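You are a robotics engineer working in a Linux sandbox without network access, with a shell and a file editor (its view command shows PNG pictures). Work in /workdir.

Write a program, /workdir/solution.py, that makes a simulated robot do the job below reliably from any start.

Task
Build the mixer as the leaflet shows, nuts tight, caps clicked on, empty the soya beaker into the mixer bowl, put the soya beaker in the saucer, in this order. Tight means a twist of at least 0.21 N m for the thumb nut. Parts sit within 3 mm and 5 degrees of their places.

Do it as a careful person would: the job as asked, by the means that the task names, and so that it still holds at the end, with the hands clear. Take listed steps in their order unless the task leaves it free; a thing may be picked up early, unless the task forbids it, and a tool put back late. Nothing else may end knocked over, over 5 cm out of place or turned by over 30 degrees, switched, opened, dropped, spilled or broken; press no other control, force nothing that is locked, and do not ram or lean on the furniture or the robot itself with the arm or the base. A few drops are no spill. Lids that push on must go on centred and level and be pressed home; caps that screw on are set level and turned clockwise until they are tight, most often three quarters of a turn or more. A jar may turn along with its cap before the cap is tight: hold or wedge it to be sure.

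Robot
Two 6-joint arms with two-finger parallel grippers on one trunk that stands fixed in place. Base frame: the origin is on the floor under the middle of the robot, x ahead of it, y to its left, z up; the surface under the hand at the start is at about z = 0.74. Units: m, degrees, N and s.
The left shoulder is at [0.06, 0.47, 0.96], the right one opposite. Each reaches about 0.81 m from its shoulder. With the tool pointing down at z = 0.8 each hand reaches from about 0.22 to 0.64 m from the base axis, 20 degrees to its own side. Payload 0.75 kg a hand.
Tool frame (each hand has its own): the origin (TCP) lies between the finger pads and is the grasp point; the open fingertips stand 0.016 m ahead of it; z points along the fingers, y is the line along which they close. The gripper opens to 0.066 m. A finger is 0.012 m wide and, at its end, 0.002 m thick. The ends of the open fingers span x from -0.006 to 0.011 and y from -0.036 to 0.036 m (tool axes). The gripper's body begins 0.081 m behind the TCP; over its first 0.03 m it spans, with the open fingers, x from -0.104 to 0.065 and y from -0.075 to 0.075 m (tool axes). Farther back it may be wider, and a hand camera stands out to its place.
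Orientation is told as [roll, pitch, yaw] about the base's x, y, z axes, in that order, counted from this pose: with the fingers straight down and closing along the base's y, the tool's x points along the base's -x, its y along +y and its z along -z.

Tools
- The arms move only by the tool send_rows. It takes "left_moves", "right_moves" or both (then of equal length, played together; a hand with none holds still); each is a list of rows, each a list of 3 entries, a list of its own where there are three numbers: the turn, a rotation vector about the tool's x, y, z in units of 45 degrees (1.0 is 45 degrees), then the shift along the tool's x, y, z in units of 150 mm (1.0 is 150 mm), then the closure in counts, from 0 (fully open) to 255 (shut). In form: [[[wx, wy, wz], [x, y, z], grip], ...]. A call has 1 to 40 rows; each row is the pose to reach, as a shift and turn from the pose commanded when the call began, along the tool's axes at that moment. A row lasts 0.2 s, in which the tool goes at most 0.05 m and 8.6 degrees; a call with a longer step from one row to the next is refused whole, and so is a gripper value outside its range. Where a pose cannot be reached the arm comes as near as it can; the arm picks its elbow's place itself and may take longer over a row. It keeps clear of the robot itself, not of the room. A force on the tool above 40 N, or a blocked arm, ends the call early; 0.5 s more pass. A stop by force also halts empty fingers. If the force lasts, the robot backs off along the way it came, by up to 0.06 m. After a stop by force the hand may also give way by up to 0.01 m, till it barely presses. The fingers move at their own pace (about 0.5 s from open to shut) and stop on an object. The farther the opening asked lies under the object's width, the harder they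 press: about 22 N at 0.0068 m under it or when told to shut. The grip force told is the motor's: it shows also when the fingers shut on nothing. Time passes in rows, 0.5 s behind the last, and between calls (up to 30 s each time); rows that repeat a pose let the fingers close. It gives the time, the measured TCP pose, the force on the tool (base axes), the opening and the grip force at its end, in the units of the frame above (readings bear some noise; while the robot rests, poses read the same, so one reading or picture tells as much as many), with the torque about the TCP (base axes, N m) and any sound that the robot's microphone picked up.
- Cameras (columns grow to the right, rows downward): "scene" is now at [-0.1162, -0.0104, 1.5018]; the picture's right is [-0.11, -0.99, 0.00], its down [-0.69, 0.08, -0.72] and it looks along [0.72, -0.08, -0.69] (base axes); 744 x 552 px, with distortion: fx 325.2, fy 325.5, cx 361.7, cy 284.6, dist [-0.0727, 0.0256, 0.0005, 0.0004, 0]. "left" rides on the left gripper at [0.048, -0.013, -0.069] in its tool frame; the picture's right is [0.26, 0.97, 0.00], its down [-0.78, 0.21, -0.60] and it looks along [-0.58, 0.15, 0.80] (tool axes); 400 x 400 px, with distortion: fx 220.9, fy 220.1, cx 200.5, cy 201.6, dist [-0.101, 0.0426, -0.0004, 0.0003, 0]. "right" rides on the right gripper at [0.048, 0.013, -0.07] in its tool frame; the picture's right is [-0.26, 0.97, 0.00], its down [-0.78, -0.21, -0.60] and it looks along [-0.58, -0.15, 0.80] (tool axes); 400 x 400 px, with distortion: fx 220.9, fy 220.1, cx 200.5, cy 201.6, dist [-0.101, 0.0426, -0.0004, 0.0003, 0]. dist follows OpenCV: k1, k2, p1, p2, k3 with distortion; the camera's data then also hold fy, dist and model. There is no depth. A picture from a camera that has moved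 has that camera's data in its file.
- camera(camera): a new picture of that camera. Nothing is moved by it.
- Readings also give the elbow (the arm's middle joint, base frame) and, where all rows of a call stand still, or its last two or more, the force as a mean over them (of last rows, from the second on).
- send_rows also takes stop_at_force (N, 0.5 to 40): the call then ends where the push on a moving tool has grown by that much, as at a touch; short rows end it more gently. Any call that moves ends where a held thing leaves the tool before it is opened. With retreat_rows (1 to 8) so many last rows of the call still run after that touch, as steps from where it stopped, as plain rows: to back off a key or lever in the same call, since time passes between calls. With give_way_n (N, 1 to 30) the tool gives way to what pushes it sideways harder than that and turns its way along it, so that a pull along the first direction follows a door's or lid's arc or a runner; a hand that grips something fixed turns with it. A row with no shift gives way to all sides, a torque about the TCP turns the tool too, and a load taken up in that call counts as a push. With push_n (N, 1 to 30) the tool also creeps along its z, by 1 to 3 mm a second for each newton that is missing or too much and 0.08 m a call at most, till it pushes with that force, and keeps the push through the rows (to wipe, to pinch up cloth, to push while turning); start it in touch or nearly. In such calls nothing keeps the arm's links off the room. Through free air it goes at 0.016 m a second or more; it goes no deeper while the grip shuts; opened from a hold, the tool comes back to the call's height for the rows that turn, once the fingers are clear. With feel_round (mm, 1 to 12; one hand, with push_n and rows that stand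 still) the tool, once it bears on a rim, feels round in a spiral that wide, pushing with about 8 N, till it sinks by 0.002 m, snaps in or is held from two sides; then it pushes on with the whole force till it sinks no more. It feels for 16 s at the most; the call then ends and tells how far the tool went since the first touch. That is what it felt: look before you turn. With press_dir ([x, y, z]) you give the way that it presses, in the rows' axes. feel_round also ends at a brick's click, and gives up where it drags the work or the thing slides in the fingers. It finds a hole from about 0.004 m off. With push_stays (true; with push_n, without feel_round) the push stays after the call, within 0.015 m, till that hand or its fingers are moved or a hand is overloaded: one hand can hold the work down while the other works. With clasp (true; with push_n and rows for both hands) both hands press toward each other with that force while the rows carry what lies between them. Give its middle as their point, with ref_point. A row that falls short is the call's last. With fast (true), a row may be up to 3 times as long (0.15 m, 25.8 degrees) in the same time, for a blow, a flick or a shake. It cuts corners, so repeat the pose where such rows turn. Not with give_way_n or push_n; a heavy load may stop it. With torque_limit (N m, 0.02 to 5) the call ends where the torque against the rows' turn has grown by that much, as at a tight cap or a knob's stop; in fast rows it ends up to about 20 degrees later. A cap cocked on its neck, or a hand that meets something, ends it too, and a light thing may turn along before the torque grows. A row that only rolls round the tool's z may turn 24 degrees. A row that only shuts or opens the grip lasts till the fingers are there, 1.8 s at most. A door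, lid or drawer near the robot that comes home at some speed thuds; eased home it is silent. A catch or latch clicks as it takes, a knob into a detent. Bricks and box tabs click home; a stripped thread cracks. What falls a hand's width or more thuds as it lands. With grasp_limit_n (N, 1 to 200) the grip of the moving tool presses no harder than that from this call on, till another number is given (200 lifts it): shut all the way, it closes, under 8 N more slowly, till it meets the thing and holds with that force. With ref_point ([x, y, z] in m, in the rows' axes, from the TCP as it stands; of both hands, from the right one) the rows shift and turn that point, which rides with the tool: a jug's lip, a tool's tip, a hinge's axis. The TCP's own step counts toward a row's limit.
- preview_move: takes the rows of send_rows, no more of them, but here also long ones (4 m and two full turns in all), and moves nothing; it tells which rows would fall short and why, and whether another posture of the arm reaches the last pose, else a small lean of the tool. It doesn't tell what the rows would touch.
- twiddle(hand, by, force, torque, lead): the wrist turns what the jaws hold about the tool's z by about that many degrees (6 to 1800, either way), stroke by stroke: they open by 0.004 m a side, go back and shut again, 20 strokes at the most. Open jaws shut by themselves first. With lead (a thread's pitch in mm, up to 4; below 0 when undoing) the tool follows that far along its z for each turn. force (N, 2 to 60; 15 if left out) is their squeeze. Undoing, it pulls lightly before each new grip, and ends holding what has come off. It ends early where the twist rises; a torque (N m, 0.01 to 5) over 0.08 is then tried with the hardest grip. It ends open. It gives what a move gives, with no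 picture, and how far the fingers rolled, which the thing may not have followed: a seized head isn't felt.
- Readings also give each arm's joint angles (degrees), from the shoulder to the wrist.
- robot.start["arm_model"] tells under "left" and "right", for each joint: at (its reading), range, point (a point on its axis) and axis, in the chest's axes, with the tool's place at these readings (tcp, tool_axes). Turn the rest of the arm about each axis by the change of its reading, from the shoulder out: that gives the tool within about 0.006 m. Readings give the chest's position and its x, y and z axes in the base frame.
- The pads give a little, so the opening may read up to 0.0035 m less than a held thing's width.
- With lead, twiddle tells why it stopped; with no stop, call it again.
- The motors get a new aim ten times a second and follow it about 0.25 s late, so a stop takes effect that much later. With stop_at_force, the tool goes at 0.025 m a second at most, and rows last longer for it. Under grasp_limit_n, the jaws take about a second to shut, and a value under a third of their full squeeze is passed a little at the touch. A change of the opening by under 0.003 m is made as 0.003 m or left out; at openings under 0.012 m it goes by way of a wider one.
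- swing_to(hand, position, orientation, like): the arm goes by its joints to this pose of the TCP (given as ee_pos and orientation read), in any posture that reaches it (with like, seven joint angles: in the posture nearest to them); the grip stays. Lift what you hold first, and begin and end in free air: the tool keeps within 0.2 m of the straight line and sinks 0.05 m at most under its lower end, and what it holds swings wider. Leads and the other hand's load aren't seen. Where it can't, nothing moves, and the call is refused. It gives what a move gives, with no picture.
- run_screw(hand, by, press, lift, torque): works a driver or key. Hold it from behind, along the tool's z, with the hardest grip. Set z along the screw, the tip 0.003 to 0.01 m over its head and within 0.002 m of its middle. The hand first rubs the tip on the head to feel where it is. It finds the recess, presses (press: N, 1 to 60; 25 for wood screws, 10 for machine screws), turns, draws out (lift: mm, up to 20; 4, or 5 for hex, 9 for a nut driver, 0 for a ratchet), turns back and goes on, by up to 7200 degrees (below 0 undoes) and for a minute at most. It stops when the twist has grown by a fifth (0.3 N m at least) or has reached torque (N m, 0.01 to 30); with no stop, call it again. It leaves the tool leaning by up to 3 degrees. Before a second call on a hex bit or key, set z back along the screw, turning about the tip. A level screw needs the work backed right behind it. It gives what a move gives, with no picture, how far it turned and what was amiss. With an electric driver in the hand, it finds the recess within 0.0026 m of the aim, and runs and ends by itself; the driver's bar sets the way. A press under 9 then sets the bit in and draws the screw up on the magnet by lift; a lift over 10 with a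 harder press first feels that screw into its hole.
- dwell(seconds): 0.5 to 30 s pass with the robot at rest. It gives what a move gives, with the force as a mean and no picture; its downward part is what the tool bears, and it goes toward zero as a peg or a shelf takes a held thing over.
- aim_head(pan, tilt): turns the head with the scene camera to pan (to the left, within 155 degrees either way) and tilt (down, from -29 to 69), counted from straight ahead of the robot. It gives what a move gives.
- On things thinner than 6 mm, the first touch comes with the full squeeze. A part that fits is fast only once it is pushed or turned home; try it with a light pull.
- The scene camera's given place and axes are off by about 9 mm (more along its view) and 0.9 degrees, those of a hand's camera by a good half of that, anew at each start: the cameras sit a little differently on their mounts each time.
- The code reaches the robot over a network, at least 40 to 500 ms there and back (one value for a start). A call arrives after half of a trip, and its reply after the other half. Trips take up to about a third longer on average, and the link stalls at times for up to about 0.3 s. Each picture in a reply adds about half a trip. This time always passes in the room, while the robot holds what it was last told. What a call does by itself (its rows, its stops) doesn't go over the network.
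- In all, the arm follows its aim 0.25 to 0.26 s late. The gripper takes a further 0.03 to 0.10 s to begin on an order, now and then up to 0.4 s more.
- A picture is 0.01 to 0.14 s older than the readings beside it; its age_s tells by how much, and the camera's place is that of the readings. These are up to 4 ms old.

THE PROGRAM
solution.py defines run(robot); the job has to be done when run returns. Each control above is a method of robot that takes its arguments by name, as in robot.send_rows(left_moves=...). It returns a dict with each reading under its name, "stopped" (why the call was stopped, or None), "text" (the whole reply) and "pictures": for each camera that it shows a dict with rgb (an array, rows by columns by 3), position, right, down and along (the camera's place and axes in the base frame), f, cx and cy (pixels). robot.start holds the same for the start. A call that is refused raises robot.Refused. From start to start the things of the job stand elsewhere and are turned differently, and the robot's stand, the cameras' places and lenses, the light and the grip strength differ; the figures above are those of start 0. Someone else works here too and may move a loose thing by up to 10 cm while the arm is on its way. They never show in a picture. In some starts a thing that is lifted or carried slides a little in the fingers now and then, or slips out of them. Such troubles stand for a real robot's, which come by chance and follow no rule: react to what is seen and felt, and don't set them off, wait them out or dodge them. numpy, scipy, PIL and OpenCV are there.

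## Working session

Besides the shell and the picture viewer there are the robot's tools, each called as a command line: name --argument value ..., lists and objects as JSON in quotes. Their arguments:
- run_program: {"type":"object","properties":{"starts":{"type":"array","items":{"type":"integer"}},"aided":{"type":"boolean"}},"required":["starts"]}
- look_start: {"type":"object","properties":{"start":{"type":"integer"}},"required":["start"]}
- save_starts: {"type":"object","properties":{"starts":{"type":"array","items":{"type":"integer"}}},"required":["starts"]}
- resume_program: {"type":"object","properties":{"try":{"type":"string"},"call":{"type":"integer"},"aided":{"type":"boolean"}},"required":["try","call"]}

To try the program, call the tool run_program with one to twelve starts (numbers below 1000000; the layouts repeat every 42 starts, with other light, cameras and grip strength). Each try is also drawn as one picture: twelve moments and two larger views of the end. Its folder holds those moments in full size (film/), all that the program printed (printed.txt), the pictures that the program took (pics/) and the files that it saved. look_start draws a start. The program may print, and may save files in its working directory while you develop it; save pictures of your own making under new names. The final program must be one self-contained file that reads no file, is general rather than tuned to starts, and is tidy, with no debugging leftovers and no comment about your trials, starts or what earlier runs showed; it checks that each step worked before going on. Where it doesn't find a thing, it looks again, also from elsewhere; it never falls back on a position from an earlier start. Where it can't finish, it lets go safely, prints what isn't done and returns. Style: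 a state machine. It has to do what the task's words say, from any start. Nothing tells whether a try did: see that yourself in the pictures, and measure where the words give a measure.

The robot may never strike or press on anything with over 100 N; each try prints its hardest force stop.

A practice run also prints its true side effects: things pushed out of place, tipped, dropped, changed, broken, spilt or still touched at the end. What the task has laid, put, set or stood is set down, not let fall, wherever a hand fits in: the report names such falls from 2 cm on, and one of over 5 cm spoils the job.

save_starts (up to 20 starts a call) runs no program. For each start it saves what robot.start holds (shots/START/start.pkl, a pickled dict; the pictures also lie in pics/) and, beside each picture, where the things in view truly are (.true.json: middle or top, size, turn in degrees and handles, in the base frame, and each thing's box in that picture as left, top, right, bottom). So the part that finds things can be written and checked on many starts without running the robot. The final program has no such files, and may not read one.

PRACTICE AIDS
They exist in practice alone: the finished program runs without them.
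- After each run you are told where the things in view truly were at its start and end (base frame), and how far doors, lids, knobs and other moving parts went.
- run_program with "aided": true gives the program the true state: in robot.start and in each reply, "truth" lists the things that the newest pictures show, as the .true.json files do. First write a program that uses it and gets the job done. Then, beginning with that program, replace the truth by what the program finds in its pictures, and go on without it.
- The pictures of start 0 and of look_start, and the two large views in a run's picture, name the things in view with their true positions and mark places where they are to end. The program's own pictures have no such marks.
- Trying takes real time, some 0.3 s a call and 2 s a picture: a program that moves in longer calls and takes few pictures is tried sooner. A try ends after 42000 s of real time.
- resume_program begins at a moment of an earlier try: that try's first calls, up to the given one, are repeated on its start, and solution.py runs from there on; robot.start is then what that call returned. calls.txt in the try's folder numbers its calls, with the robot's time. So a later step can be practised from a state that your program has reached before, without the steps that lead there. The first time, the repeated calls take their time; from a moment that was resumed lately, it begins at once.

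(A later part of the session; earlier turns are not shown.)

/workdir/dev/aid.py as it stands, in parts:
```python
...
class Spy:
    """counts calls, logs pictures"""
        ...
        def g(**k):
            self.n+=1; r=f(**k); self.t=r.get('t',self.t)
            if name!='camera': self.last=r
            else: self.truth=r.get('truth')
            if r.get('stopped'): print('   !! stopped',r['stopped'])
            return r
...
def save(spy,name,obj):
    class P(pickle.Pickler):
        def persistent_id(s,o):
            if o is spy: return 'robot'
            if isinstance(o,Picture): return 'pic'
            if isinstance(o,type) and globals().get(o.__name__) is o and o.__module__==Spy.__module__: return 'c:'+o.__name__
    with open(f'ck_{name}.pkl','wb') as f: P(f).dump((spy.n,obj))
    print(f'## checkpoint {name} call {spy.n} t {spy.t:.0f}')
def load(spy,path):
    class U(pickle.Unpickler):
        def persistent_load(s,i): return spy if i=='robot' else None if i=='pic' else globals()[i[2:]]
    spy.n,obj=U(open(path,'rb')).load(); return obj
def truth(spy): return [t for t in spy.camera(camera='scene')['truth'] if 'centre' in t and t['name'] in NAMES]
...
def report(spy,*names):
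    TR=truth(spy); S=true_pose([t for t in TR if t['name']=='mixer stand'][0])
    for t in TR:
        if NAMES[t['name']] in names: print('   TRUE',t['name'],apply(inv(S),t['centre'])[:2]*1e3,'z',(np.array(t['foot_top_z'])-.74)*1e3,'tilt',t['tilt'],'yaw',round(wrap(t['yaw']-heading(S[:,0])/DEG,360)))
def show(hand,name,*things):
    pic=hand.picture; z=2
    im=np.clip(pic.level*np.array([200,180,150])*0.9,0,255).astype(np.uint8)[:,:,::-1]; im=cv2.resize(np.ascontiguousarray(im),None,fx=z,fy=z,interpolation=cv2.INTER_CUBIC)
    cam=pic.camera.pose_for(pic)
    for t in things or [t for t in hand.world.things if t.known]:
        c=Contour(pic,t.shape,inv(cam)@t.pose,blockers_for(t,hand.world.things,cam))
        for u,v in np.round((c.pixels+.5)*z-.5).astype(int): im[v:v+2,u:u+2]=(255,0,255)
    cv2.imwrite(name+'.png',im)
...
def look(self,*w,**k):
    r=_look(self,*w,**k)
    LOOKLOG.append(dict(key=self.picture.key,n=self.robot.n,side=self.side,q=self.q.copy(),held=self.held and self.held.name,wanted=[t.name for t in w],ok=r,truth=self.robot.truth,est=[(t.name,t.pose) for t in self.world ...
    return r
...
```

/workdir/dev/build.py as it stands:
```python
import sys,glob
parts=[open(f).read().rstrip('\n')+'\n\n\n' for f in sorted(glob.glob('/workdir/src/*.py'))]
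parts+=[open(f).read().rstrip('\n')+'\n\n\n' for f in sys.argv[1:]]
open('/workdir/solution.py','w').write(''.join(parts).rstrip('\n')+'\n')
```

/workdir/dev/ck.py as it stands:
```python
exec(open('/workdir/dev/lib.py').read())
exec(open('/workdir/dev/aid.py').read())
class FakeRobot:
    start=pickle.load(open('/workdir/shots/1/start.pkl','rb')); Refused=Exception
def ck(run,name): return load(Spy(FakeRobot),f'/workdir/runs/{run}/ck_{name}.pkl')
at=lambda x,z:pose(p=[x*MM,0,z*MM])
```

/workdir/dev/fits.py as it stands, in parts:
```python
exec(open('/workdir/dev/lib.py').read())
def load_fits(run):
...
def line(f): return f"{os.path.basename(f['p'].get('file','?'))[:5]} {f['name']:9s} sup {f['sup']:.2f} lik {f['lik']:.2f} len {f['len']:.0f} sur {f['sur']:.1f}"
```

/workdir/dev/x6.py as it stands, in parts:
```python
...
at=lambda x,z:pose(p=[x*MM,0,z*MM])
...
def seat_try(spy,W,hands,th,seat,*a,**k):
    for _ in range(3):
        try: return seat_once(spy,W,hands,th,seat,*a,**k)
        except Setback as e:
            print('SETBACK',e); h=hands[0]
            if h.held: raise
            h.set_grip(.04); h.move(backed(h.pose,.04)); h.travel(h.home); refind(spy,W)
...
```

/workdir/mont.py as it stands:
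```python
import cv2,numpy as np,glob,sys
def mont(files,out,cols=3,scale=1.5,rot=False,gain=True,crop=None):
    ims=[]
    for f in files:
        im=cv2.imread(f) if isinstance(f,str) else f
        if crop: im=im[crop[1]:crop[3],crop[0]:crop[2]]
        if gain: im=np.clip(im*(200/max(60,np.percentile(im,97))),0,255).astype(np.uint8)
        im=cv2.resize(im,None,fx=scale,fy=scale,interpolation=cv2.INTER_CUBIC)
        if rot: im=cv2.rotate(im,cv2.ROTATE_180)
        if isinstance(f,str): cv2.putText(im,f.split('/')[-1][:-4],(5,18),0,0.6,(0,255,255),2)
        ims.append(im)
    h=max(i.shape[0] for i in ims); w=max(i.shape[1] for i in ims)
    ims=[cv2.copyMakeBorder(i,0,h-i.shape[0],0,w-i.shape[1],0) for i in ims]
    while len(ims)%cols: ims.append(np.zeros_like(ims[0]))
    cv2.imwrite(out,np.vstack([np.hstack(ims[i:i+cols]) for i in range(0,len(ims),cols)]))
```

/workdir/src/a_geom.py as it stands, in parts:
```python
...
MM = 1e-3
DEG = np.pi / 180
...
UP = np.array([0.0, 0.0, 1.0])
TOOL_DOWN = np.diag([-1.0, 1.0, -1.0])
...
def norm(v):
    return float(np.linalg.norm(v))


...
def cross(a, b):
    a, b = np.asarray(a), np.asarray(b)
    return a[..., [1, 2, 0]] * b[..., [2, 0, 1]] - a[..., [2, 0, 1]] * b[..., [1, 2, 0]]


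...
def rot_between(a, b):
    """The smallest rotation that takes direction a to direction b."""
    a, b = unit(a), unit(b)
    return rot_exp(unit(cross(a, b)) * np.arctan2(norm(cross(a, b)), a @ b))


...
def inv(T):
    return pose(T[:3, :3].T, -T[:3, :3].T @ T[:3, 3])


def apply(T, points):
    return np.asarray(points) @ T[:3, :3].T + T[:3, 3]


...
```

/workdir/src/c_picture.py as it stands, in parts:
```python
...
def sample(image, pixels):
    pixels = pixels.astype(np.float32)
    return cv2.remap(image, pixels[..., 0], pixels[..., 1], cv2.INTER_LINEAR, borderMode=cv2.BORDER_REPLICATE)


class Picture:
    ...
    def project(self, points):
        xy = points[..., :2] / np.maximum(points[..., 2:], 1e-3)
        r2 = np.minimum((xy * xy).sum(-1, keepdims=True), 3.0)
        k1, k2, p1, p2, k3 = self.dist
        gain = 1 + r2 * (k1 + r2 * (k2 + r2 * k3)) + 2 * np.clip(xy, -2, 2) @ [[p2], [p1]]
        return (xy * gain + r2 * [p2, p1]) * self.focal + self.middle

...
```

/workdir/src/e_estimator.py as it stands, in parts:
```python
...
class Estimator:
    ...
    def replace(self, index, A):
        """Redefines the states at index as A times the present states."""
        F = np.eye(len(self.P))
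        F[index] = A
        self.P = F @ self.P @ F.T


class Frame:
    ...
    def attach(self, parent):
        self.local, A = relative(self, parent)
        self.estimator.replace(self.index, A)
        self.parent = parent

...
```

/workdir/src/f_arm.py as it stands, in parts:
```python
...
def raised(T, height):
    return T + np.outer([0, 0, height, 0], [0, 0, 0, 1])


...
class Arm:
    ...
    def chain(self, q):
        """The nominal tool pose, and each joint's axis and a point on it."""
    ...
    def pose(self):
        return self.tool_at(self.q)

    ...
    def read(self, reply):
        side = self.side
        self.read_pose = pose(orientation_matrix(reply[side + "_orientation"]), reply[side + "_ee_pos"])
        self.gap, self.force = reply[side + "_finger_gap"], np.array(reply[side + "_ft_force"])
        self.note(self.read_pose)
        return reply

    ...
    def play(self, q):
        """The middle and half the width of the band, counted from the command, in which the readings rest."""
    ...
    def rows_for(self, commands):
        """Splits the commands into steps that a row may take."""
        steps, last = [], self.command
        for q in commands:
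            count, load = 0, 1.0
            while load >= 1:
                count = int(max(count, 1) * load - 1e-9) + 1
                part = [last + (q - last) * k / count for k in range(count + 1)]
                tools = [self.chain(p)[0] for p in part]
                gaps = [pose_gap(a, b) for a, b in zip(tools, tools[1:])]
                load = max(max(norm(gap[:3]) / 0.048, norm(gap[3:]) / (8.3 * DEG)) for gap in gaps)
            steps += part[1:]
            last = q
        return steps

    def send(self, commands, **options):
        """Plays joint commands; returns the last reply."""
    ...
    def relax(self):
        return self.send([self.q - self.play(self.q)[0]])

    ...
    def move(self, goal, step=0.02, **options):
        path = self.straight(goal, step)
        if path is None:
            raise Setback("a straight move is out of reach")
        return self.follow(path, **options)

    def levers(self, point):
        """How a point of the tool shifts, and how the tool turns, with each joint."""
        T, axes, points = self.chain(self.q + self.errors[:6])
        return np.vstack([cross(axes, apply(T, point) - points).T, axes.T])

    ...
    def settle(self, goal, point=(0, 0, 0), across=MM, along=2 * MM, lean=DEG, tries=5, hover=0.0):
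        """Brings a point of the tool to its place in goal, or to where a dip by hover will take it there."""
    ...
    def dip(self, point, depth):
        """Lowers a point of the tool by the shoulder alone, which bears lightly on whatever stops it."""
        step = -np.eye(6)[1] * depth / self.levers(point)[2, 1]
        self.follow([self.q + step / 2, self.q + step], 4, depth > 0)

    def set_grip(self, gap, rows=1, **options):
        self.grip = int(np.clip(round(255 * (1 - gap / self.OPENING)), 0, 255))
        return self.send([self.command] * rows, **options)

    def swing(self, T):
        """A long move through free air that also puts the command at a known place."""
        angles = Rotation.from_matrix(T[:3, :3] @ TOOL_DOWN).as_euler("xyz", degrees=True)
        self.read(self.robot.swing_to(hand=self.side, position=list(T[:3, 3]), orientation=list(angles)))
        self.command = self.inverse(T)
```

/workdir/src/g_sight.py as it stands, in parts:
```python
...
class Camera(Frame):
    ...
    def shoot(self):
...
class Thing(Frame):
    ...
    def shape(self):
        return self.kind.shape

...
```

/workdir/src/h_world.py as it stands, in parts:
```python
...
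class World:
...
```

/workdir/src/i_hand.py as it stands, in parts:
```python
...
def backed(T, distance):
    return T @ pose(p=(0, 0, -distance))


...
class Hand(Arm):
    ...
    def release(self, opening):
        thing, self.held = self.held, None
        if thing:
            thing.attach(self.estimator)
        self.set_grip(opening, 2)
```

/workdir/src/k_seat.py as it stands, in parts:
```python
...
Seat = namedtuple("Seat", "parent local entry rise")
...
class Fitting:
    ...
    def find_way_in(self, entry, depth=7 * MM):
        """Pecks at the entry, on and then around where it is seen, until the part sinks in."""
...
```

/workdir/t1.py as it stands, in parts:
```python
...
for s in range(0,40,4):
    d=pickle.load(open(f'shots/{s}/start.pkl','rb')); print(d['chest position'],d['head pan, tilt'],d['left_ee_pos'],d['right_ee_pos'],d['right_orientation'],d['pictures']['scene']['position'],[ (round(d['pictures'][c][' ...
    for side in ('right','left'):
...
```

```bash
cd /workdir && cat > dev/y.py <<'E'
@guarded
def run(robot):
    spy=Spy(robot); W,L,R=load(spy,'/workdir/runs/033_start1/ck_sleeve1.pkl'); S=W['stand']
    seat_try(spy,W,[R],W['bridge'],Seat(S,at(0,109),.028,.044),'bridge'); save(spy,'bridge',(W,L,R))
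    seat_try(spy,W,[R],W['bush'],Seat(W['bridge'],at(0,0),.042,.042),'bush'); save(spy,'bush',(W,L,R))
    F=seat_try(spy,W,[R],W['nut'],Seat(S,at(125,119),.018,.018),'nut',stop=True,leans=(0,)); save(spy,'nut',(W,L,R,F))
    print(F.find_way_in(.018)); save(spy,'nutin',(W,L,R,F))
    def st(tag,r=None):
        if r: R.read(r); print(tag,r['t'],[l for l in r['text'].split('\n') if not l.startswith(('left','right','chest','head','t:'))])
        t=[t for t in truth(spy) if t['name']=='thumb nut' and t['centre'][2]>.8]
        print('  ',tag,'tool',R.pose[:3,3]*1e3,'q',R.q/DEG,'gap',R.gap,[(np.array(t['centre'])*1e3,t['foot_top_z'],t['tilt'],t['yaw']) for t in t])
    st('start'); R.relax(); st('relaxed')
    for k in range(4):
        r=spy.twiddle(hand='right',by=720,lead=1.25,torque=.3); st('tw',r)
        R.camera.shoot()
E
python dev/build.py dev/aid.py dev/x6.py dev/y.py
```

```text
(no output)
```

resume_program --try "033_start1" --call 215 --aided true

```text
start 1: the program ran to its end; ended at 665 s after 145 calls; force stops 0; side effects: none; picture: runs/038_start1/film.png
truly, at the start (base frame, m): mixer stand middle [0.44, -0.045, 0.808], turned -90.0 degrees; mixer bowl middle [0.573, 0.257, 0.776], turned 89.0 degrees; mixer paddle middle [0.53, -0.303, 0.807], turned 82.0 degrees; mixer bridge middle [0.264, -0.048, 0.745], turned -90.0 degrees; long sleeve middle [0.319, -0.241, 0.795], turned -94.0 degrees; long sleeve middle [0.314, -0.301, 0.795], turned -94.0 degrees; shaft bush middle [0.443, -0.451, 0.75], turned 144.0 degrees; mixer crank middle [0.286, -0.558, 0.757], turned 137.0 degrees; thumb nut middle [0.316, -0.392, 0.755], turned -27.0 degrees; thumb nut middle [0.531, -0.506, 0.747], turned 65.0 degrees; shaft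 cap middle [0.329, -0.099, 0.748], turned 1.0 degrees; crank cap middle [0.416, -0.391, 0.751], turned 17.0 degrees; soya beaker middle [0.316, 0.16, 0.783], turned 166.0 degrees; saucer top [0.297, 0.333, 0.744], turned 33.0 degrees; saucer middle [0.297, 0.333, 0.746], turned 33.0 degrees; peg board middle [0.285, -0.314, 0.753], turned -94.0 degrees
truly, at the end (base frame, m): mixer stand middle [0.44, -0.045, 0.808], turned -90.0 degrees; mixer bowl middle [0.439, -0.043, 0.79], turned 45.0 degrees; mixer paddle middle [0.439, -0.043, 0.825], turned 133.0 degrees; mixer bridge middle [0.44, -0.045, 0.854], turned 90.0 degrees; long sleeve middle [0.44, -0.17, 0.801], turned -94.0 degrees; long sleeve middle [0.44, 0.08, 0.801], turned 14.0 degrees; shaft bush middle [0.44, -0.044, 0.859], turned -145.0 degrees; mixer crank middle [0.286, -0.558, 0.757], turned 137.0 degrees; thumb nut middle [0.44, -0.17, 0.873], turned 102.0 degrees; thumb nut middle [0.531, -0.506, 0.747], turned 65.0 degrees; shaft cap middle [0.329, -0.099, 0.748], turned 1.0 degrees; crank cap middle [0.416, -0.391, 0.751], turned 17.0 degrees; soya beaker middle [0.316, 0.16, 0.783], turned 166.0 degrees; saucer top [0.297, 0.333, 0.744], turned 33.0 degrees; peg board middle [0.283, -0.316, 0.753], turned -93.0 degrees; leaflet middle [0.762, -0.081, 0.873], turned -88.0 degrees
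attle 10.4 -> 1.3 at [ 0.04 -1.42] call 304
 bottom rel [-1.41 -0.15  1.02] lean [ 0.72 -0.28] yaw 120.0 in hand p [-1.39  0.32 26.77] axis [ 15.61  -0.34 -55.13] sd [
 look True rel [1.2  0.18 0.88] lean [ 1.15 -0.49] yaw 120.1
   TRUE shaft bush [-2.  0.] z [109. 129.] tilt 0 yaw -58
## checkpoint bush call 310 t 537
nut plan right 0.65 q1 [39. 32. 79. -3. 70. -4.] lean 0
   !! stopped stopped in row 6 (right hand): the held thing left the tool; the commanded pose is now the measured one
SETBACK the nut slipped out of the fingers
refound nut
nut plan right 0.64 q1 [39. 32. 79. -3. 70. -4.] lean 0
 gap 0.027 in hand p [ 0.06 -0.15 19.4 ] axis [  2.28   0.36 -57.25] sd [
 over rel [-2.22  3.03 27.25] lean [ 0.1  -0.95] yaw 89.9 in hand p [-0.12 -0.38 19.61] axis [  2.43   1.22 -57.24] sd [
## checkpoint nut call 342 t 595
   peck 18 off [0. 0.] at [ 0.19 -0.25] sank 6.2
True
## checkpoint nutin call 345 t 601
   start tool [ 440.08 -169.68  890.86] q [38.82 33.75 73.1  -2.09 77.99 -4.73] gap 0.027 [(array([ 440., -170.,  880.]), [0.871, 0.888], 4, 0.0)]
   relaxed tool [ 440.9  -169.11  890.66] q [38.81 33.82 73.01 -2.08 77.81 -4.83] gap 0.027 [(array([ 441., -170.,  880.]), [0.871, 0.888], 4, 0.0)]
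   !! stopped the force on the tool changed by as much as was asked; the commanded pose is now the measured one
tw 655.5 ['stopped: the force on the tool changed by as much as was asked; the commanded pose is now the measured one', 'fingers rolled: 259.0', 'strokes: 3']
   tw tool [ 443.04 -167.85  910.34] q [38.83 33.34 69.94 -1.97 81.44 96.  ] gap 0.0655 [(array([ 440., -170.,  873.]), [0.866, 0.88], 0, 102.0)]
   !! stopped the jaws are shut, and hold nothing
tw 660.2 ['fingers rolled: 0.0', 'strokes: 0', 'stopped: the jaws are shut, and hold nothing']
   tw tool [ 443.68 -168.16  909.07] q [38.7  33.3  70.25 -1.8  80.95 95.83] gap 0.0 [(array([ 440., -170.,  873.]), [0.866, 0.88], 0, 102.0)]
   !! stopped the jaws are shut, and hold nothing
tw 662.5 ['fingers rolled: 0.0', 'strokes: 0', 'stopped: the jaws are shut, and hold nothing']
   tw tool [ 443.76 -168.96  909.44] q [38.7  33.2  70.34 -2.01 80.97 95.78] gap 0.0 [(array([ 440., -170.,  873.]), [0.866, 0.88], 0, 102.0)]
   !! stopped the jaws are shut, and hold nothing
tw 664.8 ['fingers rolled: 0.0', 'strokes: 0', 'stopped: the jaws are shut, and hold nothing']
   tw tool [ 443.76 -168.97  909.54] q [38.7  33.2  70.33 -2.01 80.98 95.78] gap 0.0 [(array([ 440., -170.,  873.]), [0.866, 0.88], 0, 102.0)]
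```

```bash
cd /workdir && python - <<'E'
s=open('src/f_arm.py').read()
s=s.replace('''                load = max(max(norm(gap[:3]) / 0.048, norm(gap[3:]) / (8.3 * DEG)) for gap in gaps)
''','''                turn = 8.3 * DEG if (q != last)[:5].any() else 23 * DEG
                load = max(max(norm(gap[:3]) / 0.048, norm(gap[3:]) / turn) for gap in gaps)
''')
s=s.replace('''        self.gap, self.force = reply[side + "_finger_gap"], np.array(reply[side + "_ft_force"])
''','''        self.gap, self.force = reply[side + "_finger_gap"], np.array(reply[side + "_ft_force"])
        self.twist = self.read_pose[:3, 2] @ reply[side + "_ft_torque"]
''')
open('src/f_arm.py','w').write(s)
E
cat > dev/y.py <<'E'
@guarded
def run(robot):
    spy=Spy(robot); W,L,R=load(spy,'/workdir/runs/033_start1/ck_sleeve1.pkl'); S=W['stand']
    seat_try(spy,W,[R],W['bridge'],Seat(S,at(0,109),.028,.044),'bridge'); save(spy,'bridge',(W,L,R))
    seat_try(spy,W,[R],W['bush'],Seat(W['bridge'],at(0,0),.042,.042),'bush'); save(spy,'bush',(W,L,R))
    F=seat_try(spy,W,[R],W['nut'],Seat(S,at(125,119),.018,.018),'nut',stop=True,leans=(0,)); save(spy,'nut',(W,L,R,F))
    print(F.find_way_in(.018)); save(spy,'nutin',(W,L,R,F)); nut=F.thing
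    def st(tag):
        t=[t for t in truth(spy) if t['name']=='thumb nut' and t['centre'][2]>.8]
        print(tag,f't{spy.t:.0f}',np.round((R.pose[:3,3]-S.pose[:3,3])*1e3,1),f'q6 {R.q[5]/DEG:.1f} cmd {R.command[5]/DEG:.0f} tw {R.twist:.2f} gap {R.gap}',[(np.round((np.array(t['foot_top_z'])-.74)*1e3),t['tilt'],t['yaw']) for t in t])
    def roll(a,step=22,**o):
        q=R.command.copy(); n=int(abs(a*DEG-q[5])/(step*DEG))+1; cs=[np.r_[q[:5],q[5]+(a*DEG-q[5])*(k+1)/n] for k in range(n)]
        R.send(cs,**o)
    st('start'); R.dip(F.foot,.006); st('dip'); R.relax()
    roll(150); st('roll'); R.release(.04); nut.attach(S); st('open')
    for k in range(9):
        roll(-150); 
        R.look(nut,S); g=pose(R.pose[:3,:3],apply(S.pose,[.125,0,0]))@pose(); g[:3,:3]=rot_between(g[:3,2],-UP)@g[:3,:3]; g[2,3]=nut.pose[2,3]+.019
        R.settle(g,across=1.2*MM,along=1.5*MM,tries=3)
        R.set_grip(0,2); st(f'grip est {(nut.pose[2,3]-.74)*1e3:.1f}')
        roll(150,12,torque_limit=.15); st('roll')
        if R.stopped: break
        R.set_grip(.04)
    save(spy,'snug',(W,L,R,F))
    for k in range(14):
        roll(R.command[5]/DEG+6); st('tight')
E
python dev/build.py dev/aid.py dev/x6.py dev/y.py
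```

```text
(no output)
```

resume_program --try "033_start1" --call 215 --aided true

```text
start 1: the program ran to its end; ended at 718 s after 218 calls; force stops 0; side effects: sm nut0 is still touched; picture: runs/039_start1/film.png
truly, at the start (base frame, m): mixer stand middle [0.44, -0.045, 0.808], turned -90.0 degrees; mixer bowl middle [0.573, 0.257, 0.776], turned 89.0 degrees; mixer paddle middle [0.53, -0.303, 0.807], turned 82.0 degrees; mixer bridge middle [0.264, -0.048, 0.745], turned -90.0 degrees; long sleeve middle [0.319, -0.241, 0.795], turned -94.0 degrees; long sleeve middle [0.314, -0.301, 0.795], turned -94.0 degrees; shaft bush middle [0.443, -0.451, 0.75], turned 144.0 degrees; mixer crank middle [0.286, -0.558, 0.757], turned 137.0 degrees; thumb nut middle [0.316, -0.392, 0.755], turned -27.0 degrees; thumb nut middle [0.531, -0.506, 0.747], turned 65.0 degrees; shaft cap middle [0.329, -0.099, 0.748], turned 1.0 degrees; crank cap middle [0.416, -0.391, 0.751], turned 17.0 degrees; soya beaker middle [0.316, 0.16, 0.783], turned 166.0 degrees; saucer top [0.297, 0.333, 0.744], turned 33.0 degrees; saucer middle [0.297, 0.333, 0.746], turned 33.0 degrees; peg board middle [0.285, -0.314, 0.753], turned -94.0 degrees
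truly, at the end (base frame, m): mixer stand middle [0.439, -0.046, 0.808], turned -90.0 degrees; mixer bowl middle [0.439, -0.043, 0.79], turned 44.0 degrees; mixer paddle middle [0.439, -0.044, 0.825], turned 133.0 degrees; mixer bridge middle [0.439, -0.045, 0.854], turned 89.0 degrees; long sleeve middle [0.438, -0.171, 0.801], turned -95.0 degrees; long sleeve middle [0.441, 0.08, 0.801], turned 14.0 degrees; shaft bush middle [0.439, -0.044, 0.859], turned -150.0 degrees; mixer crank middle [0.286, -0.558, 0.757], turned 137.0 degrees; thumb nut middle [0.438, -0.171, 0.866], turned -22.0 degrees; thumb nut middle [0.531, -0.506, 0.747], turned 65.0 degrees; shaft cap middle [0.329, -0.099, 0.748], turned 1.0 degrees; crank cap middle [0.416, -0.391, 0.751], turned 17.0 degrees; soya beaker middle [0.316, 0.16, 0.783], turned 166.0 degrees; saucer top [0.297, 0.333, 0.744], turned 33.0 degrees; peg board middle [0.283, -0.316, 0.753], turned -93.0 degrees; leaflet middle [0.762, -0.081, 0.873], turned -88.0 degrees
ip est 122.1 t650 [   1.4 -127.9  141. ] q6 -149.9 cmd -150 tw 0.01 gap 0.027 [(array([123., 137.]), 0, 53.0)]
roll t657 [   0.3 -126.9  140.4] q6 149.4 cmd 150 tw -0.03 gap 0.027 [(array([122., 136.]), 0, 114.0)]
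grip est 121.7 t666 [   2.7 -127.7  140.1] q6 -149.7 cmd -150 tw 0.03 gap 0.0252 [(array([122., 136.]), 0, 120.0)]
roll t674 [   0.6 -125.7  139.2] q6 149.3 cmd 150 tw -0.04 gap 0.025 [(array([121., 135.]), 0, -177.0)]
grip est 120.2 t681 [   1.4 -127.7  140.4] q6 -149.5 cmd -150 tw 0.01 gap 0.0268 [(array([121., 135.]), 0, -173.0)]
roll t688 [   0.4 -126.6  139.8] q6 149.2 cmd 150 tw 0.01 gap 0.0268 [(array([120., 134.]), 0, -113.0)]
grip est 119.6 t698 [   2.6 -127.8  139.4] q6 -150.0 cmd -150 tw 0.02 gap 0.0252 [(array([120., 134.]), 0, -108.0)]
   !! stopped stopped in row 23 (right hand): the torque grew by the amount asked; the commanded pose is now the measured one
roll t706 [  -0.5 -126.2  138.3] q6 117.5 cmd 117 tw 0.18 gap 0.0252 [(array([119., 133.]), 0, -9.0)]
## checkpoint snug call 405 t 706
tight t707 [  -0.7 -125.9  138.3] q6 120.8 cmd 123 tw -0.35 gap 0.0252 [(array([119., 133.]), 0, -9.0)]
tight t708 [  -0.8 -125.4  138.3] q6 126.7 cmd 129 tw -0.42 gap 0.0255 [(array([119., 133.]), 0, -11.0)]
tight t709 [  -0.7 -123.9  138.3] q6 132.6 cmd 135 tw -0.36 gap 0.0257 [(array([119., 133.]), 0, -11.0)]
tight t710 [   0.1 -122.7  138.7] q6 139.2 cmd 141 tw -0.16 gap 0.0252 [(array([119., 133.]), 0, -11.0)]
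tight t710 [   0.9 -121.3  139.7] q6 145.2 cmd 147 tw -0.18 gap 0.0234 [(array([119., 133.]), 0, -11.0)]
tight t711 [   1.7 -120.1  140.5] q6 151.2 cmd 153 tw -0.22 gap 0.0221 [(array([119., 133.]), 0, -11.0)]
tight t712 [   2.6 -119.   141. ] q6 156.9 cmd 159 tw -0.30 gap 0.0211 [(array([119., 133.]), 0, -12.0)]
tight t713 [   3.1 -119.1  141.1] q6 161.5 cmd 165 tw -0.53 gap 0.0213 [(array([119., 133.]), 0, -15.0)]
tight t714 [   4.  -119.5  141.3] q6 167.4 cmd 171 tw -0.67 gap 0.0213 [(array([119., 133.]), 0, -19.0)]
tight t715 [   5.6 -120.2  141.8] q6 174.1 cmd 177 tw -0.20 gap 0.0192 [(array([119., 133.]), 0, -22.0)]
tight t716 [   5.9 -120.1  142.1] q6 174.7 cmd 175 tw -0.17 gap 0.0182 [(array([119., 133.]), 0, -22.0)]
tight t716 [   6.2 -120.2  142.3] q6 174.7 cmd 175 tw -0.14 gap 0.0174 [(array([119., 133.]), 0, -22.0)]
tight t717 [   6.2 -120.1  142.6] q6 174.8 cmd 175 tw -0.10 gap 0.0166 [(array([119., 133.]), 0, -22.0)]
tight t718 [   6.3 -120.   142.8] q6 175.0 cmd 175 tw -0.18 gap 0.0164 [(array([119., 133.]), 0, -22.0)]
```

```bash
cd /workdir && sed -n '/checkpoint nutin/,$p' runs/039_start1/printed.txt | cut -c1-150 | sed 's/array//; s/np.float64//g' | head -30
```

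```text
## checkpoint nutin call 338 t 588
start t588 [  -0.  -124.4  148.8] q6 -18.5 cmd -18 tw 0.02 gap 0.027 [(([128., 145.]), 4, 15.0)]
dip t590 [   0.2 -124.5  146. ] q6 -18.4 cmd -18 tw -0.00 gap 0.027 [(([126., 140.]), 0, 15.0)]
roll t594 [  -0.5 -128.   145.6] q6 148.9 cmd 150 tw -0.08 gap 0.027 [(([126., 140.]), 0, -153.0)]
open t595 [   1.5 -125.5  145.2] q6 149.9 cmd 150 tw -0.06 gap 0.04 [(([126., 140.]), 0, -154.0)]
grip est 124.8 t602 [   2.2 -127.8  142.8] q6 -150.3 cmd -150 tw 0.03 gap 0.025 [(([126., 140.]), 0, -148.0)]
roll t609 [  -0.2 -125.4  141.6] q6 149.1 cmd 150 tw -0.10 gap 0.025 [(([125., 139.]), 0, -86.0)]
grip est 124.4 t617 [   1.3 -128.1  143.8] q6 -149.5 cmd -149 tw -0.01 gap 0.0268 [(([125., 139.]), 0, -84.0)]
roll t624 [  -0.3 -126.7  142.6] q6 149.2 cmd 150 tw -0.07 gap 0.0268 [(([124., 138.]), 0, -23.0)]
grip est 123.9 t635 [   2.9 -127.8  141.3] q6 -149.9 cmd -150 tw 0.08 gap 0.0252 [(([124., 138.]), 0, -17.0)]
roll t642 [   0.4 -125.5  140. ] q6 149.8 cmd 150 tw -0.04 gap 0.025 [(([123., 137.]), 0, 49.0)]
grip est 122.1 t650 [   1.4 -127.9  141. ] q6 -149.9 cmd -150 tw 0.01 gap 0.027 [(([123., 137.]), 0, 53.0)]
roll t657 [   0.3 -126.9  140.4] q6 149.4 cmd 150 tw -0.03 gap 0.027 [(([122., 136.]), 0, 114.0)]
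grip est 121.7 t666 [   2.7 -127.7  140.1] q6 -149.7 cmd -150 tw 0.03 gap 0.0252 [(([122., 136.]), 0, 120.0)]
roll t674 [   0.6 -125.7  139.2] q6 149.3 cmd 150 tw -0.04 gap 0.025 [(([121., 135.]), 0, -177.0)]
grip est 120.2 t681 [   1.4 -127.7  140.4] q6 -149.5 cmd -150 tw 0.01 gap 0.0268 [(([121., 135.]), 0, -173.0)]
roll t688 [   0.4 -126.6  139.8] q6 149.2 cmd 150 tw 0.01 gap 0.0268 [(([120., 134.]), 0, -113.0)]
grip est 119.6 t698 [   2.6 -127.8  139.4] q6 -150.0 cmd -150 tw 0.02 gap 0.0252 [(([120., 134.]), 0, -108.0)]
   !! stopped stopped in row 23 (right hand): the torque grew by the amount asked; the commanded pose is now the measured one
roll t706 [  -0.5 -126.2  138.3] q6 117.5 cmd 117 tw 0.18 gap 0.0252 [(([119., 133.]), 0, -9.0)]
## checkpoint snug call 405 t 706
tight t707 [  -0.7 -125.9  138.3] q6 120.8 cmd 123 tw -0.35 gap 0.0252 [(([119., 133.]), 0, -9.0)]
tight t708 [  -0.8 -125.4  138.3] q6 126.7 cmd 129 tw -0.42 gap 0.0255 [(([119., 133.]), 0, -11.0)]
tight t709 [  -0.7 -123.9  138.3] q6 132.6 cmd 135 tw -0.36 gap 0.0257 [(([119., 133.]), 0, -11.0)]
tight t710 [   0.1 -122.7  138.7] q6 139.2 cmd 141 tw -0.16 gap 0.0252 [(([119., 133.]), 0, -11.0)]
tight t710 [   0.9 -121.3  139.7] q6 145.2 cmd 147 tw -0.18 gap 0.0234 [(([119., 133.]), 0, -11.0)]
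tight t711 [   1.7 -120.1  140.5] q6 151.2 cmd 153 tw -0.22 gap 0.0221 [(([119., 133.]), 0, -11.0)]
tight t712 [   2.6 -119.   141. ] q6 156.9 cmd 159 tw -0.30 gap 0.0211 [(([119., 133.]), 0, -12.0)]
tight t713 [   3.1 -119.1  141.1] q6 161.5 cmd 165 tw -0.53 gap 0.0213 [(([119., 133.]), 0, -15.0)]
tight t714 [   4.  -119.5  141.3] q6 167.4 cmd 171 tw -0.67 gap 0.0213 [(([119., 133.]), 0, -19.0)]
```

```bash
cd /workdir && cat >> dev/x6.py <<'E'
KP=np.array([80,80,80,10,10,10.])
def extra(r): return {k:v for k,v in r.items() if not k.startswith(('left_','right_','chest','head')) and k not in('t','text','truth','pictures','stopped')}
def press(F,most=28):
    h=F.hand; q0=h.q.copy(); base=q0-h.play(q0)[0]; p0=apply(h.pose,F.foot)
    for f in range(4,most+1,4):
        tau=-h.levers(F.foot)[2]*f
        base=h.q-h.play(h.q)[0]
        c=base+tau/KP; c0=h.command
        r=h.send([(c0+c)/2,c,c,c])
        print(f'   press {f} moved {(apply(h.pose,F.foot)-p0)*1e3} dq {(h.q-q0)/DEG} F {h.force}',extra(r))
        if 'click' in r['text']: break
    c=h.q-h.play(h.q)[0]; c0=h.command; h.send([c0+(c-c0)*k/4 for k in(1,2,3,4,4)]); print(f'   eased {(apply(h.pose,F.foot)-p0)*1e3}')
E
cat > dev/y.py <<'E'
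@guarded
def run(robot):
    spy=Spy(robot); W,L,R,F=load(spy,'/workdir/runs/039_start1/ck_snug.pkl'); S=W['stand']
    report(spy,'nut','bridge','bush','paddle')
    R.set_grip(.04); R.move(backed(R.pose,.04)); P=W['paddle']
    seat_try(spy,W,[R],W['crank'],Seat(P,at(0,106),.027,.027),'crank'); save(spy,'crank',(W,L,R))
    F=seat_try(spy,W,[R],W['shaft cap'],Seat(P,at(0,122),.011,.011),'scap',stop=True); save(spy,'scap',(W,L,R,F))
    print(F.find_way_in(.011)); report(spy,'shaft cap','crank','paddle'); press(F); report(spy,'shaft cap','crank','paddle')
    R.release(.03); F.thing.attach(P); R.move(backed(R.pose,.035)); R.look(F.thing,P); show(R,'scap_3'); report(spy,'shaft cap','crank','paddle'); save(spy,'scapon',(W,L,R))
E
python dev/build.py dev/aid.py dev/x6.py dev/y.py
```

```text
(no output)
```

resume_program --try "039_start1" --call 405 --aided true

```text
start 1: the program ran to its end; ended at 857 s after 87 calls; force stops 6, the hardest at 49 N; side effects: none; picture: runs/040_start1/film.png
truly, at the start (base frame, m): mixer stand middle [0.44, -0.045, 0.808], turned -90.0 degrees; mixer bowl middle [0.573, 0.257, 0.776], turned 89.0 degrees; mixer paddle middle [0.53, -0.303, 0.807], turned 82.0 degrees; mixer bridge middle [0.264, -0.048, 0.745], turned -90.0 degrees; long sleeve middle [0.319, -0.241, 0.795], turned -94.0 degrees; long sleeve middle [0.314, -0.301, 0.795], turned -94.0 degrees; shaft bush middle [0.443, -0.451, 0.75], turned 144.0 degrees; mixer crank middle [0.286, -0.558, 0.757], turned 137.0 degrees; thumb nut middle [0.316, -0.392, 0.755], turned -27.0 degrees; thumb nut middle [0.531, -0.506, 0.747], turned 65.0 degrees; shaft cap middle [0.329, -0.099, 0.748], turned 1.0 degrees; crank cap middle [0.416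, -0.391, 0.751], turned 17.0 degrees; soya beaker middle [0.316, 0.16, 0.783], turned 166.0 degrees; saucer top [0.297, 0.333, 0.744], turned 33.0 degrees; saucer middle [0.297, 0.333, 0.746], turned 33.0 degrees; peg board middle [0.285, -0.314, 0.753], turned -94.0 degrees
truly, at the end (base frame, m): mixer stand middle [0.44, -0.045, 0.808], turned -90.0 degrees; mixer bowl middle [0.438, -0.045, 0.79], turned 46.0 degrees; mixer paddle middle [0.438, -0.045, 0.825], turned 131.0 degrees; mixer bridge middle [0.44, -0.044, 0.854], turned 90.0 degrees; long sleeve middle [0.44, -0.17, 0.801], turned -94.0 degrees; long sleeve middle [0.44, 0.08, 0.801], turned 14.0 degrees; shaft bush middle [0.439, -0.045, 0.859], turned -152.0 degrees; mixer crank middle [0.286, -0.558, 0.757], turned 137.0 degrees; thumb nut middle [0.44, -0.17, 0.866], turned -9.0 degrees; shaft cap middle [0.439, -0.045, 0.891], turned 110.0 degrees; crank cap middle [0.416, -0.391, 0.751], turned 17.0 degrees; soya beaker middle [0.316, 0.16, 0.783], turned 166.0 degrees; saucer top [0.297, 0.333, 0.744], turned 33.0 degrees; peg board middle [0.283, -0.316, 0.753], turned -93.0 degrees; saucer middle [0.297, 0.333, 0.746], turned 33.0 degrees; leaflet middle [0.762, -0.081, 0.873], turned -88.0 degrees
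 turn about the tool's z of": [270.0, -70.0], 'stops so far': '3, the hardest at 40 N', 'stopped in row 4 (right hand)': 'the held thing left the tool; the commanded pose is now the measured one'}
   !! stopped stopped in row 4 (right hand): the force on the tool passed its limit at 45 N (the readings are from after the stop); the commanded pose is now the measured one
   press 16 moved [-20.01  -0.52 -20.36] dq [-0.59 -0.77  4.29  5.85 -1.89  0.48] F [ -8.5 -13.1  -1.8] {"right joints allow a turn about the tool's z of": [270.0, -70.0], 'stops so far': '4, the hardest at 45 N', 'stopped in row 4 (right hand)': 'the force on the tool passed its limit at 45 N (the readings are from after the stop); the commanded pose is now the measured one'}
   !! stopped stopped in row 5 (right hand): the force on the tool passed its limit at 49 N (the readings are from after the stop); the commanded pose is now the measured one
   press 20 moved [-28.54  -2.54 -32.75] dq [-0.98 -0.2   5.32  8.45 -1.82  0.53] F [2.3 5.5 3. ] {"right joints allow a turn about the tool's z of": [270.0, -70.0], 'stops so far': '5, the hardest at 49 N', 'stopped in row 5 (right hand)': 'the force on the tool passed its limit at 49 N (the readings are from after the stop); the commanded pose is now the measured one'}
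   !! stopped stopped in row 4 (right hand): the force on the tool passed its limit at 42 N (the readings are from after the stop); the commanded pose is now the measured one
   press 24 moved [-33.5   -7.7  -50.76] dq [-1.16  1.    6.51  9.11 -2.19  0.46] F [-0.6 -1.6 -5.1] {"right joints allow a turn about the tool's z of": [270.0, -70.0], 'stops so far': '6, the hardest at 49 N', 'stopped in row 4 (right hand)': 'the force on the tool passed its limit at 42 N (the readings are from after the stop); the commanded pose is now the measured one'}
   press 28 moved [ -65.69  -28.39 -117.58] dq [-1.57  5.71 11.19 13.67 -3.12  0.45] F [10.2  8.6 16.6] {"right joints allow a turn about the tool's z of": [270.0, -70.0], 'stops so far': '6, the hardest at 49 N'}
   eased [ -62.06  -22.3  -103.6 ]
   TRUE mixer paddle [ 1. -1.] z [ 18. 151.] tilt 0 yaw -142
   TRUE mixer crank [ 513. -154.] z [ 0. 34.] tilt 0 yaw -133
   TRUE shaft cap [ 1. -1.] z [143. 159.] tilt 0 yaw -163
   TRUE mixer paddle [ 0. -2.] z [ 18. 151.] tilt 0 yaw -139
   TRUE mixer crank [ 513. -154.] z [ 0. 34.] tilt 0 yaw -133
   TRUE shaft cap [ 0. -1.] z [143. 159.] tilt 0 yaw -160
## checkpoint scapon call 492 t 857
```

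```bash
cd /workdir; cut -c1-200 runs/040_start1/printed.txt | sed 's/{"right joints.*//' | head -40
```

```text
   TRUE mixer paddle [-2. -1.] z [ 18. 151.] tilt 0 yaw -137
   TRUE mixer bridge [-1.  0.] z [109. 119.] tilt 0 yaw -180
   TRUE shaft bush [-1.  0.] z [109. 129.] tilt 0 yaw -60
   TRUE thumb nut [125.   0.] z [119. 133.] tilt 0 yaw 81
   TRUE thumb nut [461.  91.] z [ 0. 14.] tilt 0 yaw 155
crank plan right 0.99 q1 [41. 53. 44. 28. 86. 86.] lean 30
   !! stopped stopped in row 25 (right hand): the force on the tool passed its limit at 40 N (the readings are from after the stop); the commanded pose is now the measured one
SETBACK the right arm was stopped: stopped in row 25 (right hand): the force on the tool passed its limit at 40 N (the readings are from after the stop); the commanded pose is now the measured one
crank plan right 0.99 q1 [41. 53. 44. 28. 86. 86.] lean 30
   !! stopped stopped in row 16 (right hand): the force on the tool passed its limit at 40 N (the readings are from after the stop); the commanded pose is now the measured one
SETBACK the right arm was stopped: stopped in row 16 (right hand): the force on the tool passed its limit at 40 N (the readings are from after the stop); the commanded pose is now the measured one
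crank plan right 0.99 q1 [41. 53. 44. 28. 86. 86.] lean 30
   !! stopped stopped in row 18 (right hand): the force on the tool passed its limit at 40 N (the readings are from after the stop); the commanded pose is now the measured one
SETBACK the right arm was stopped: stopped in row 18 (right hand): the force on the tool passed its limit at 40 N (the readings are from after the stop); the commanded pose is now the measured one
## checkpoint crank call 426 t 748
scap plan right 0.3 q1 [  54.   45.   51.  -17.   79. -105.] lean 15
 gap 0.0172 in hand p [-1.46  0.16 20.36] axis [ 15.81  -0.64 -55.07] sd [
 over rel [ 3.67 -2.89 19.7 ] lean [ 0.05 -0.16] yaw -150.1 in hand p [-1.43  0.25 20.13] axis [ 16.31  -0.91 -54.92] sd [
## checkpoint scap call 442 t 777
   peck 11 off [0. 0.] at [-0.81 -1.64] sank -0.4
   peck 11 off [0. 0.] at [-1.34 -0.6 ] sank -0.4
   peck 11 off [1.2 0. ] at [2.05 0.24] sank -0.3
   peck 11 off [-1.2  0. ] at [-0.32  1.13] sank -0.4
   peck 11 off [0.6  1.04] at [-0.51  2.17] sank -0.3
   peck 11 off [-0.6  -1.04] at [-1.21 -3.28] sank 4.1
True
   TRUE mixer paddle [-2. -1.] z [ 18. 152.] tilt 0 yaw -137
   TRUE mixer crank [ 513. -154.] z [ 0. 34.] tilt 0 yaw -133
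   TRUE shaft cap [-1. -1.] z [147. 163.] tilt 1 yaw 73
   press 4 moved [-1.36 -2.33 -4.01] dq [-0.19  0.01  0.61  0.46 -0.07  0.38] F [5.1 3.6 7.1] 
   press 8 moved [-3.01 -2.96 -6.56] dq [-0.39 -0.09  1.14  1.24 -0.32  0.82] F [13.6 14.2 19.3] 
   !! stopped stopped in row 4 (right hand): the held thing left the tool; the commanded pose is now the measured one
   press 12 moved [-17.67   1.92 -22.3 ] dq [ 0.1   0.64  2.3   3.95 -0.75  0.78] F [3.5 6.6 4.3] 
   !! stopped stopped in row 4 (right hand): the force on the tool passed its limit at 45 N (the readings are from after the stop); the commanded pose is now the measured one
   press 16 moved [-20.01  -0.52 -20.36] dq [-0.59 -0.77  4.29  5.85 -1.89  0.48] F [ -8.5 -13.1  -1.8] 
   !! stopped stopped in row 5 (right hand): the force on the tool passed its limit at 49 N (the readings are from after the stop); the commanded pose is now the measured one
   press 20 moved [-28.54  -2.54 -32.75] dq [-0.98 -0.2   5.32  8.45 -1.82  0.53] F [2.3 5.5 3. ] 
   !! stopped stopped in row 4 (right hand): the force on the tool passed its limit at 42 N (the readings are from after the stop); the commanded pose is now the measured one
   press 24 moved [-33.5   -7.7  -50.76] dq [-1.16  1.    6.51  9.11 -2.19  0.46] F [-0.6 -1.6 -5.1] 
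   press 28 moved [ -65.69  -28.39 -117.58] dq [-1.57  5.71 11.19 13.67 -3.12  0.45] F [10.2  8.6 16.6] 
```

```bash
cd /workdir && cat > t29.py <<'E'
exec(open('/workdir/dev/ck.py').read())
np.set_printoptions(precision=0)
S=pickle.load(open('runs/040_start1/servo.pkl','rb'))
W,L,R=ck('040_start1','crank')
for i,e in enumerate(S):
    if e['stopped']:
        T,ax,pt=R.chain(e['q1'])
        print(i,e['t'],e['q0']/DEG,e['path'][-1]/DEG,e['q1']/DEG,len(e['path']),'tcp',T[:3,3]*1e3,'goal',R.chain(e['path'][-1])[0][:3,3]*1e3,'wrist',pt[3]*1e3,'elbow',pt[2]*1e3,e['f'])
        if i<3: print(e['path'][-8:]/DEG)
E
python t29.py; python - <<'E'
import cv2
im=cv2.imread('/workdir/runs/040_start1/film.png'); print(im.shape)
h=im.shape[0]; cv2.imwrite('/workdir/v/a.png',cv2.resize(im[int(h*.55):],None,fx=.6,fy=.6,interpolation=cv2.INTER_AREA))
E
```

```text
1 716.0 [ 39.  28.  75.  -3.  76. 116.] [-27.  27. 115.   5.  68.  12.] [-22.  25. 112.   7.  72.   4.] 23 tcp [ 339. -557.  816.] goal [ 312. -581.  792.] wrist [ 418. -614.  991.] elbow [ 226. -537. 1208.] [ 1. -0. -4.]
[[-14.  24. 107.   3.  73.  33.]
 [-18.  24. 109.   4.  73.  27.]
 [-22.  24. 111.   4.  72.  22.]
 [-25.  23. 114.   5.  72.  16.]
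 [-27.  23. 115.   5.  72.  13.]
 [-27.  23. 115.   5.  72.  13.]
 [-27.  27. 115.   5.  68.  12.]
 [-27.  27. 115.   5.  68.  12.]]
4 728.3 [ 13. -16. 102.  -4.  93.  14.] [-27.  27. 115.   5.  68.  12.] [-22.  19. 114.   5.  74.   7.] 16 tcp [ 333. -559.  844.] goal [ 312. -581.  792.] wrist [ 408. -608. 1023.] elbow [ 202. -526. 1225.] [ 1. -1. -5.]
7 740.7 [ 13. -15. 102.  -4.  93.  14.] [-27.  27. 115.   5.  68.  12.] [-22.  23. 115.   6.  71.   5.] 16 tcp [ 328. -557.  816.] goal [ 312. -581.  792.] wrist [ 406. -612.  991.] elbow [ 219. -535. 1213.] [ 2. -2. -5.]
(1000, 1280, 3)
```

View /workdir/v/a.png

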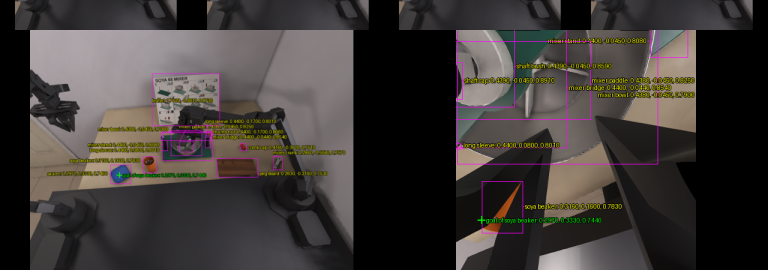

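```bash
cd /workdir && cat > t32.py <<'E'
exec(open('/workdir/dev/lib.py').read())
ims=[]
for s in (1,2,9,12,23,33):
    st=pickle.load(open(f'shots/{s}/start.pkl','rb')); d=st['pictures']['scene']; pic=Picture(d)
    xs,ys=np.arange(1.05,.1,-.003),np.arange(.75,-.95,-.003)
    P=np.stack(np.broadcast_arrays(xs[:,None],ys[None],.74),-1)
    im=sample(d['rgb'][:,:,::-1].astype(np.float32),pic.project(apply(inv(pic.given_pose),P)))
    im=np.clip(im*150/np.median(im[100:200,200:400]),0,255).astype(np.uint8).copy()
    for y in(-.7,-.8,.5): cv2.line(im,(int((.75-y)/.003),0),(int((.75-y)/.003),400),(255,0,255),1)
    for x in(.2,.8,.9): cv2.line(im,(0,int((1.05-x)/.003)),(600,int((1.05-x)/.003)),(255,0,255),1)
    cv2.putText(im,str(s),(5,20),0,.7,(0,255,255),2); ims.append(im)
cv2.imwrite('v/a.png',np.vstack([np.hstack(ims[k:k+2]) for k in(0,2,4)]))
E
python t32.py
```

```text
(no output)
```

View /workdir/v/a.png

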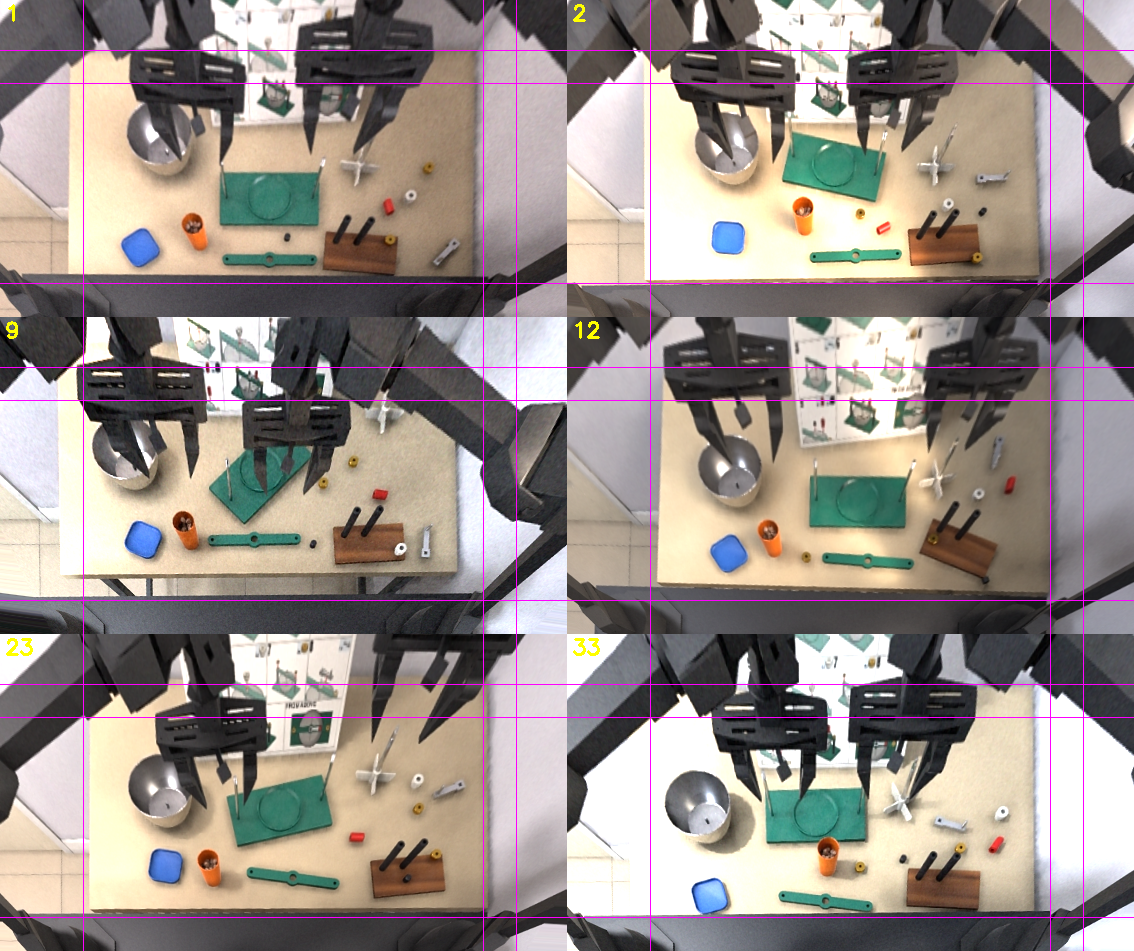

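```bash
cd /workdir && cat > dev/y.py <<'E'
@guarded
def run(robot):
    spy=Spy(robot); W=World(); R=Hand(spy,W,'right'); R.swing(R.home); out=[]
    TR=truth(spy); rng=np.random.default_rng(1)
    cands=[np.array([x,y]) for x in np.arange(.36,.6,.01) for y in np.arange(-.5,-.15,.01)]
    def free(c): return min(norm(c-t['centre'][:2])-{'mixer stand':.14,'peg board':.1,'mixer paddle':.06,'mixer bridge':.1}.get(t['name'],.02) for t in TR)
    c=max(cands,key=free); print(c,free(c))
    R.set_grip(0)
    def rec(tag,r):
        w=np.r_[r['right_ft_force'],r['right_ft_torque']]; T,ax,pt=R.chain(R.q); J=np.vstack([cross(ax,T[:3,3]-pt).T,ax.T])
        out.append(dict(tag=tag,q=R.q.copy(),c=R.command.copy(),w=w,tau=J.T@w,sag=R.play(R.q)[0]))
    R.move(pose(TOOL_DOWN,[*c,.95])); R.move(pose(TOOL_DOWN,[*c,.775])); R.dip((0,0,0),.03); R.relax(); q0=R.q.copy(); base=R.command.copy()
    for k in range(46):
        d=np.array([0,1+rng.uniform(0,2.2),0,0,0,0.]); d[2]=d[1]*rng.uniform(.1,.5); d[0]=rng.uniform(-.6,.6); d[3:5]=rng.uniform(-1.2,1.2,2); d[5]=rng.uniform(-1,1)
        r=R.send([base+d*DEG]*5)
        if R.stopped: print(k,d); break
        rec('p',r)
    R.relax(); R.move(raised(R.pose,.1))
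    pickle.dump(out,open('k.pkl','wb'))
E
python dev/build.py dev/aid.py dev/y.py
```

```text
(no output)
```

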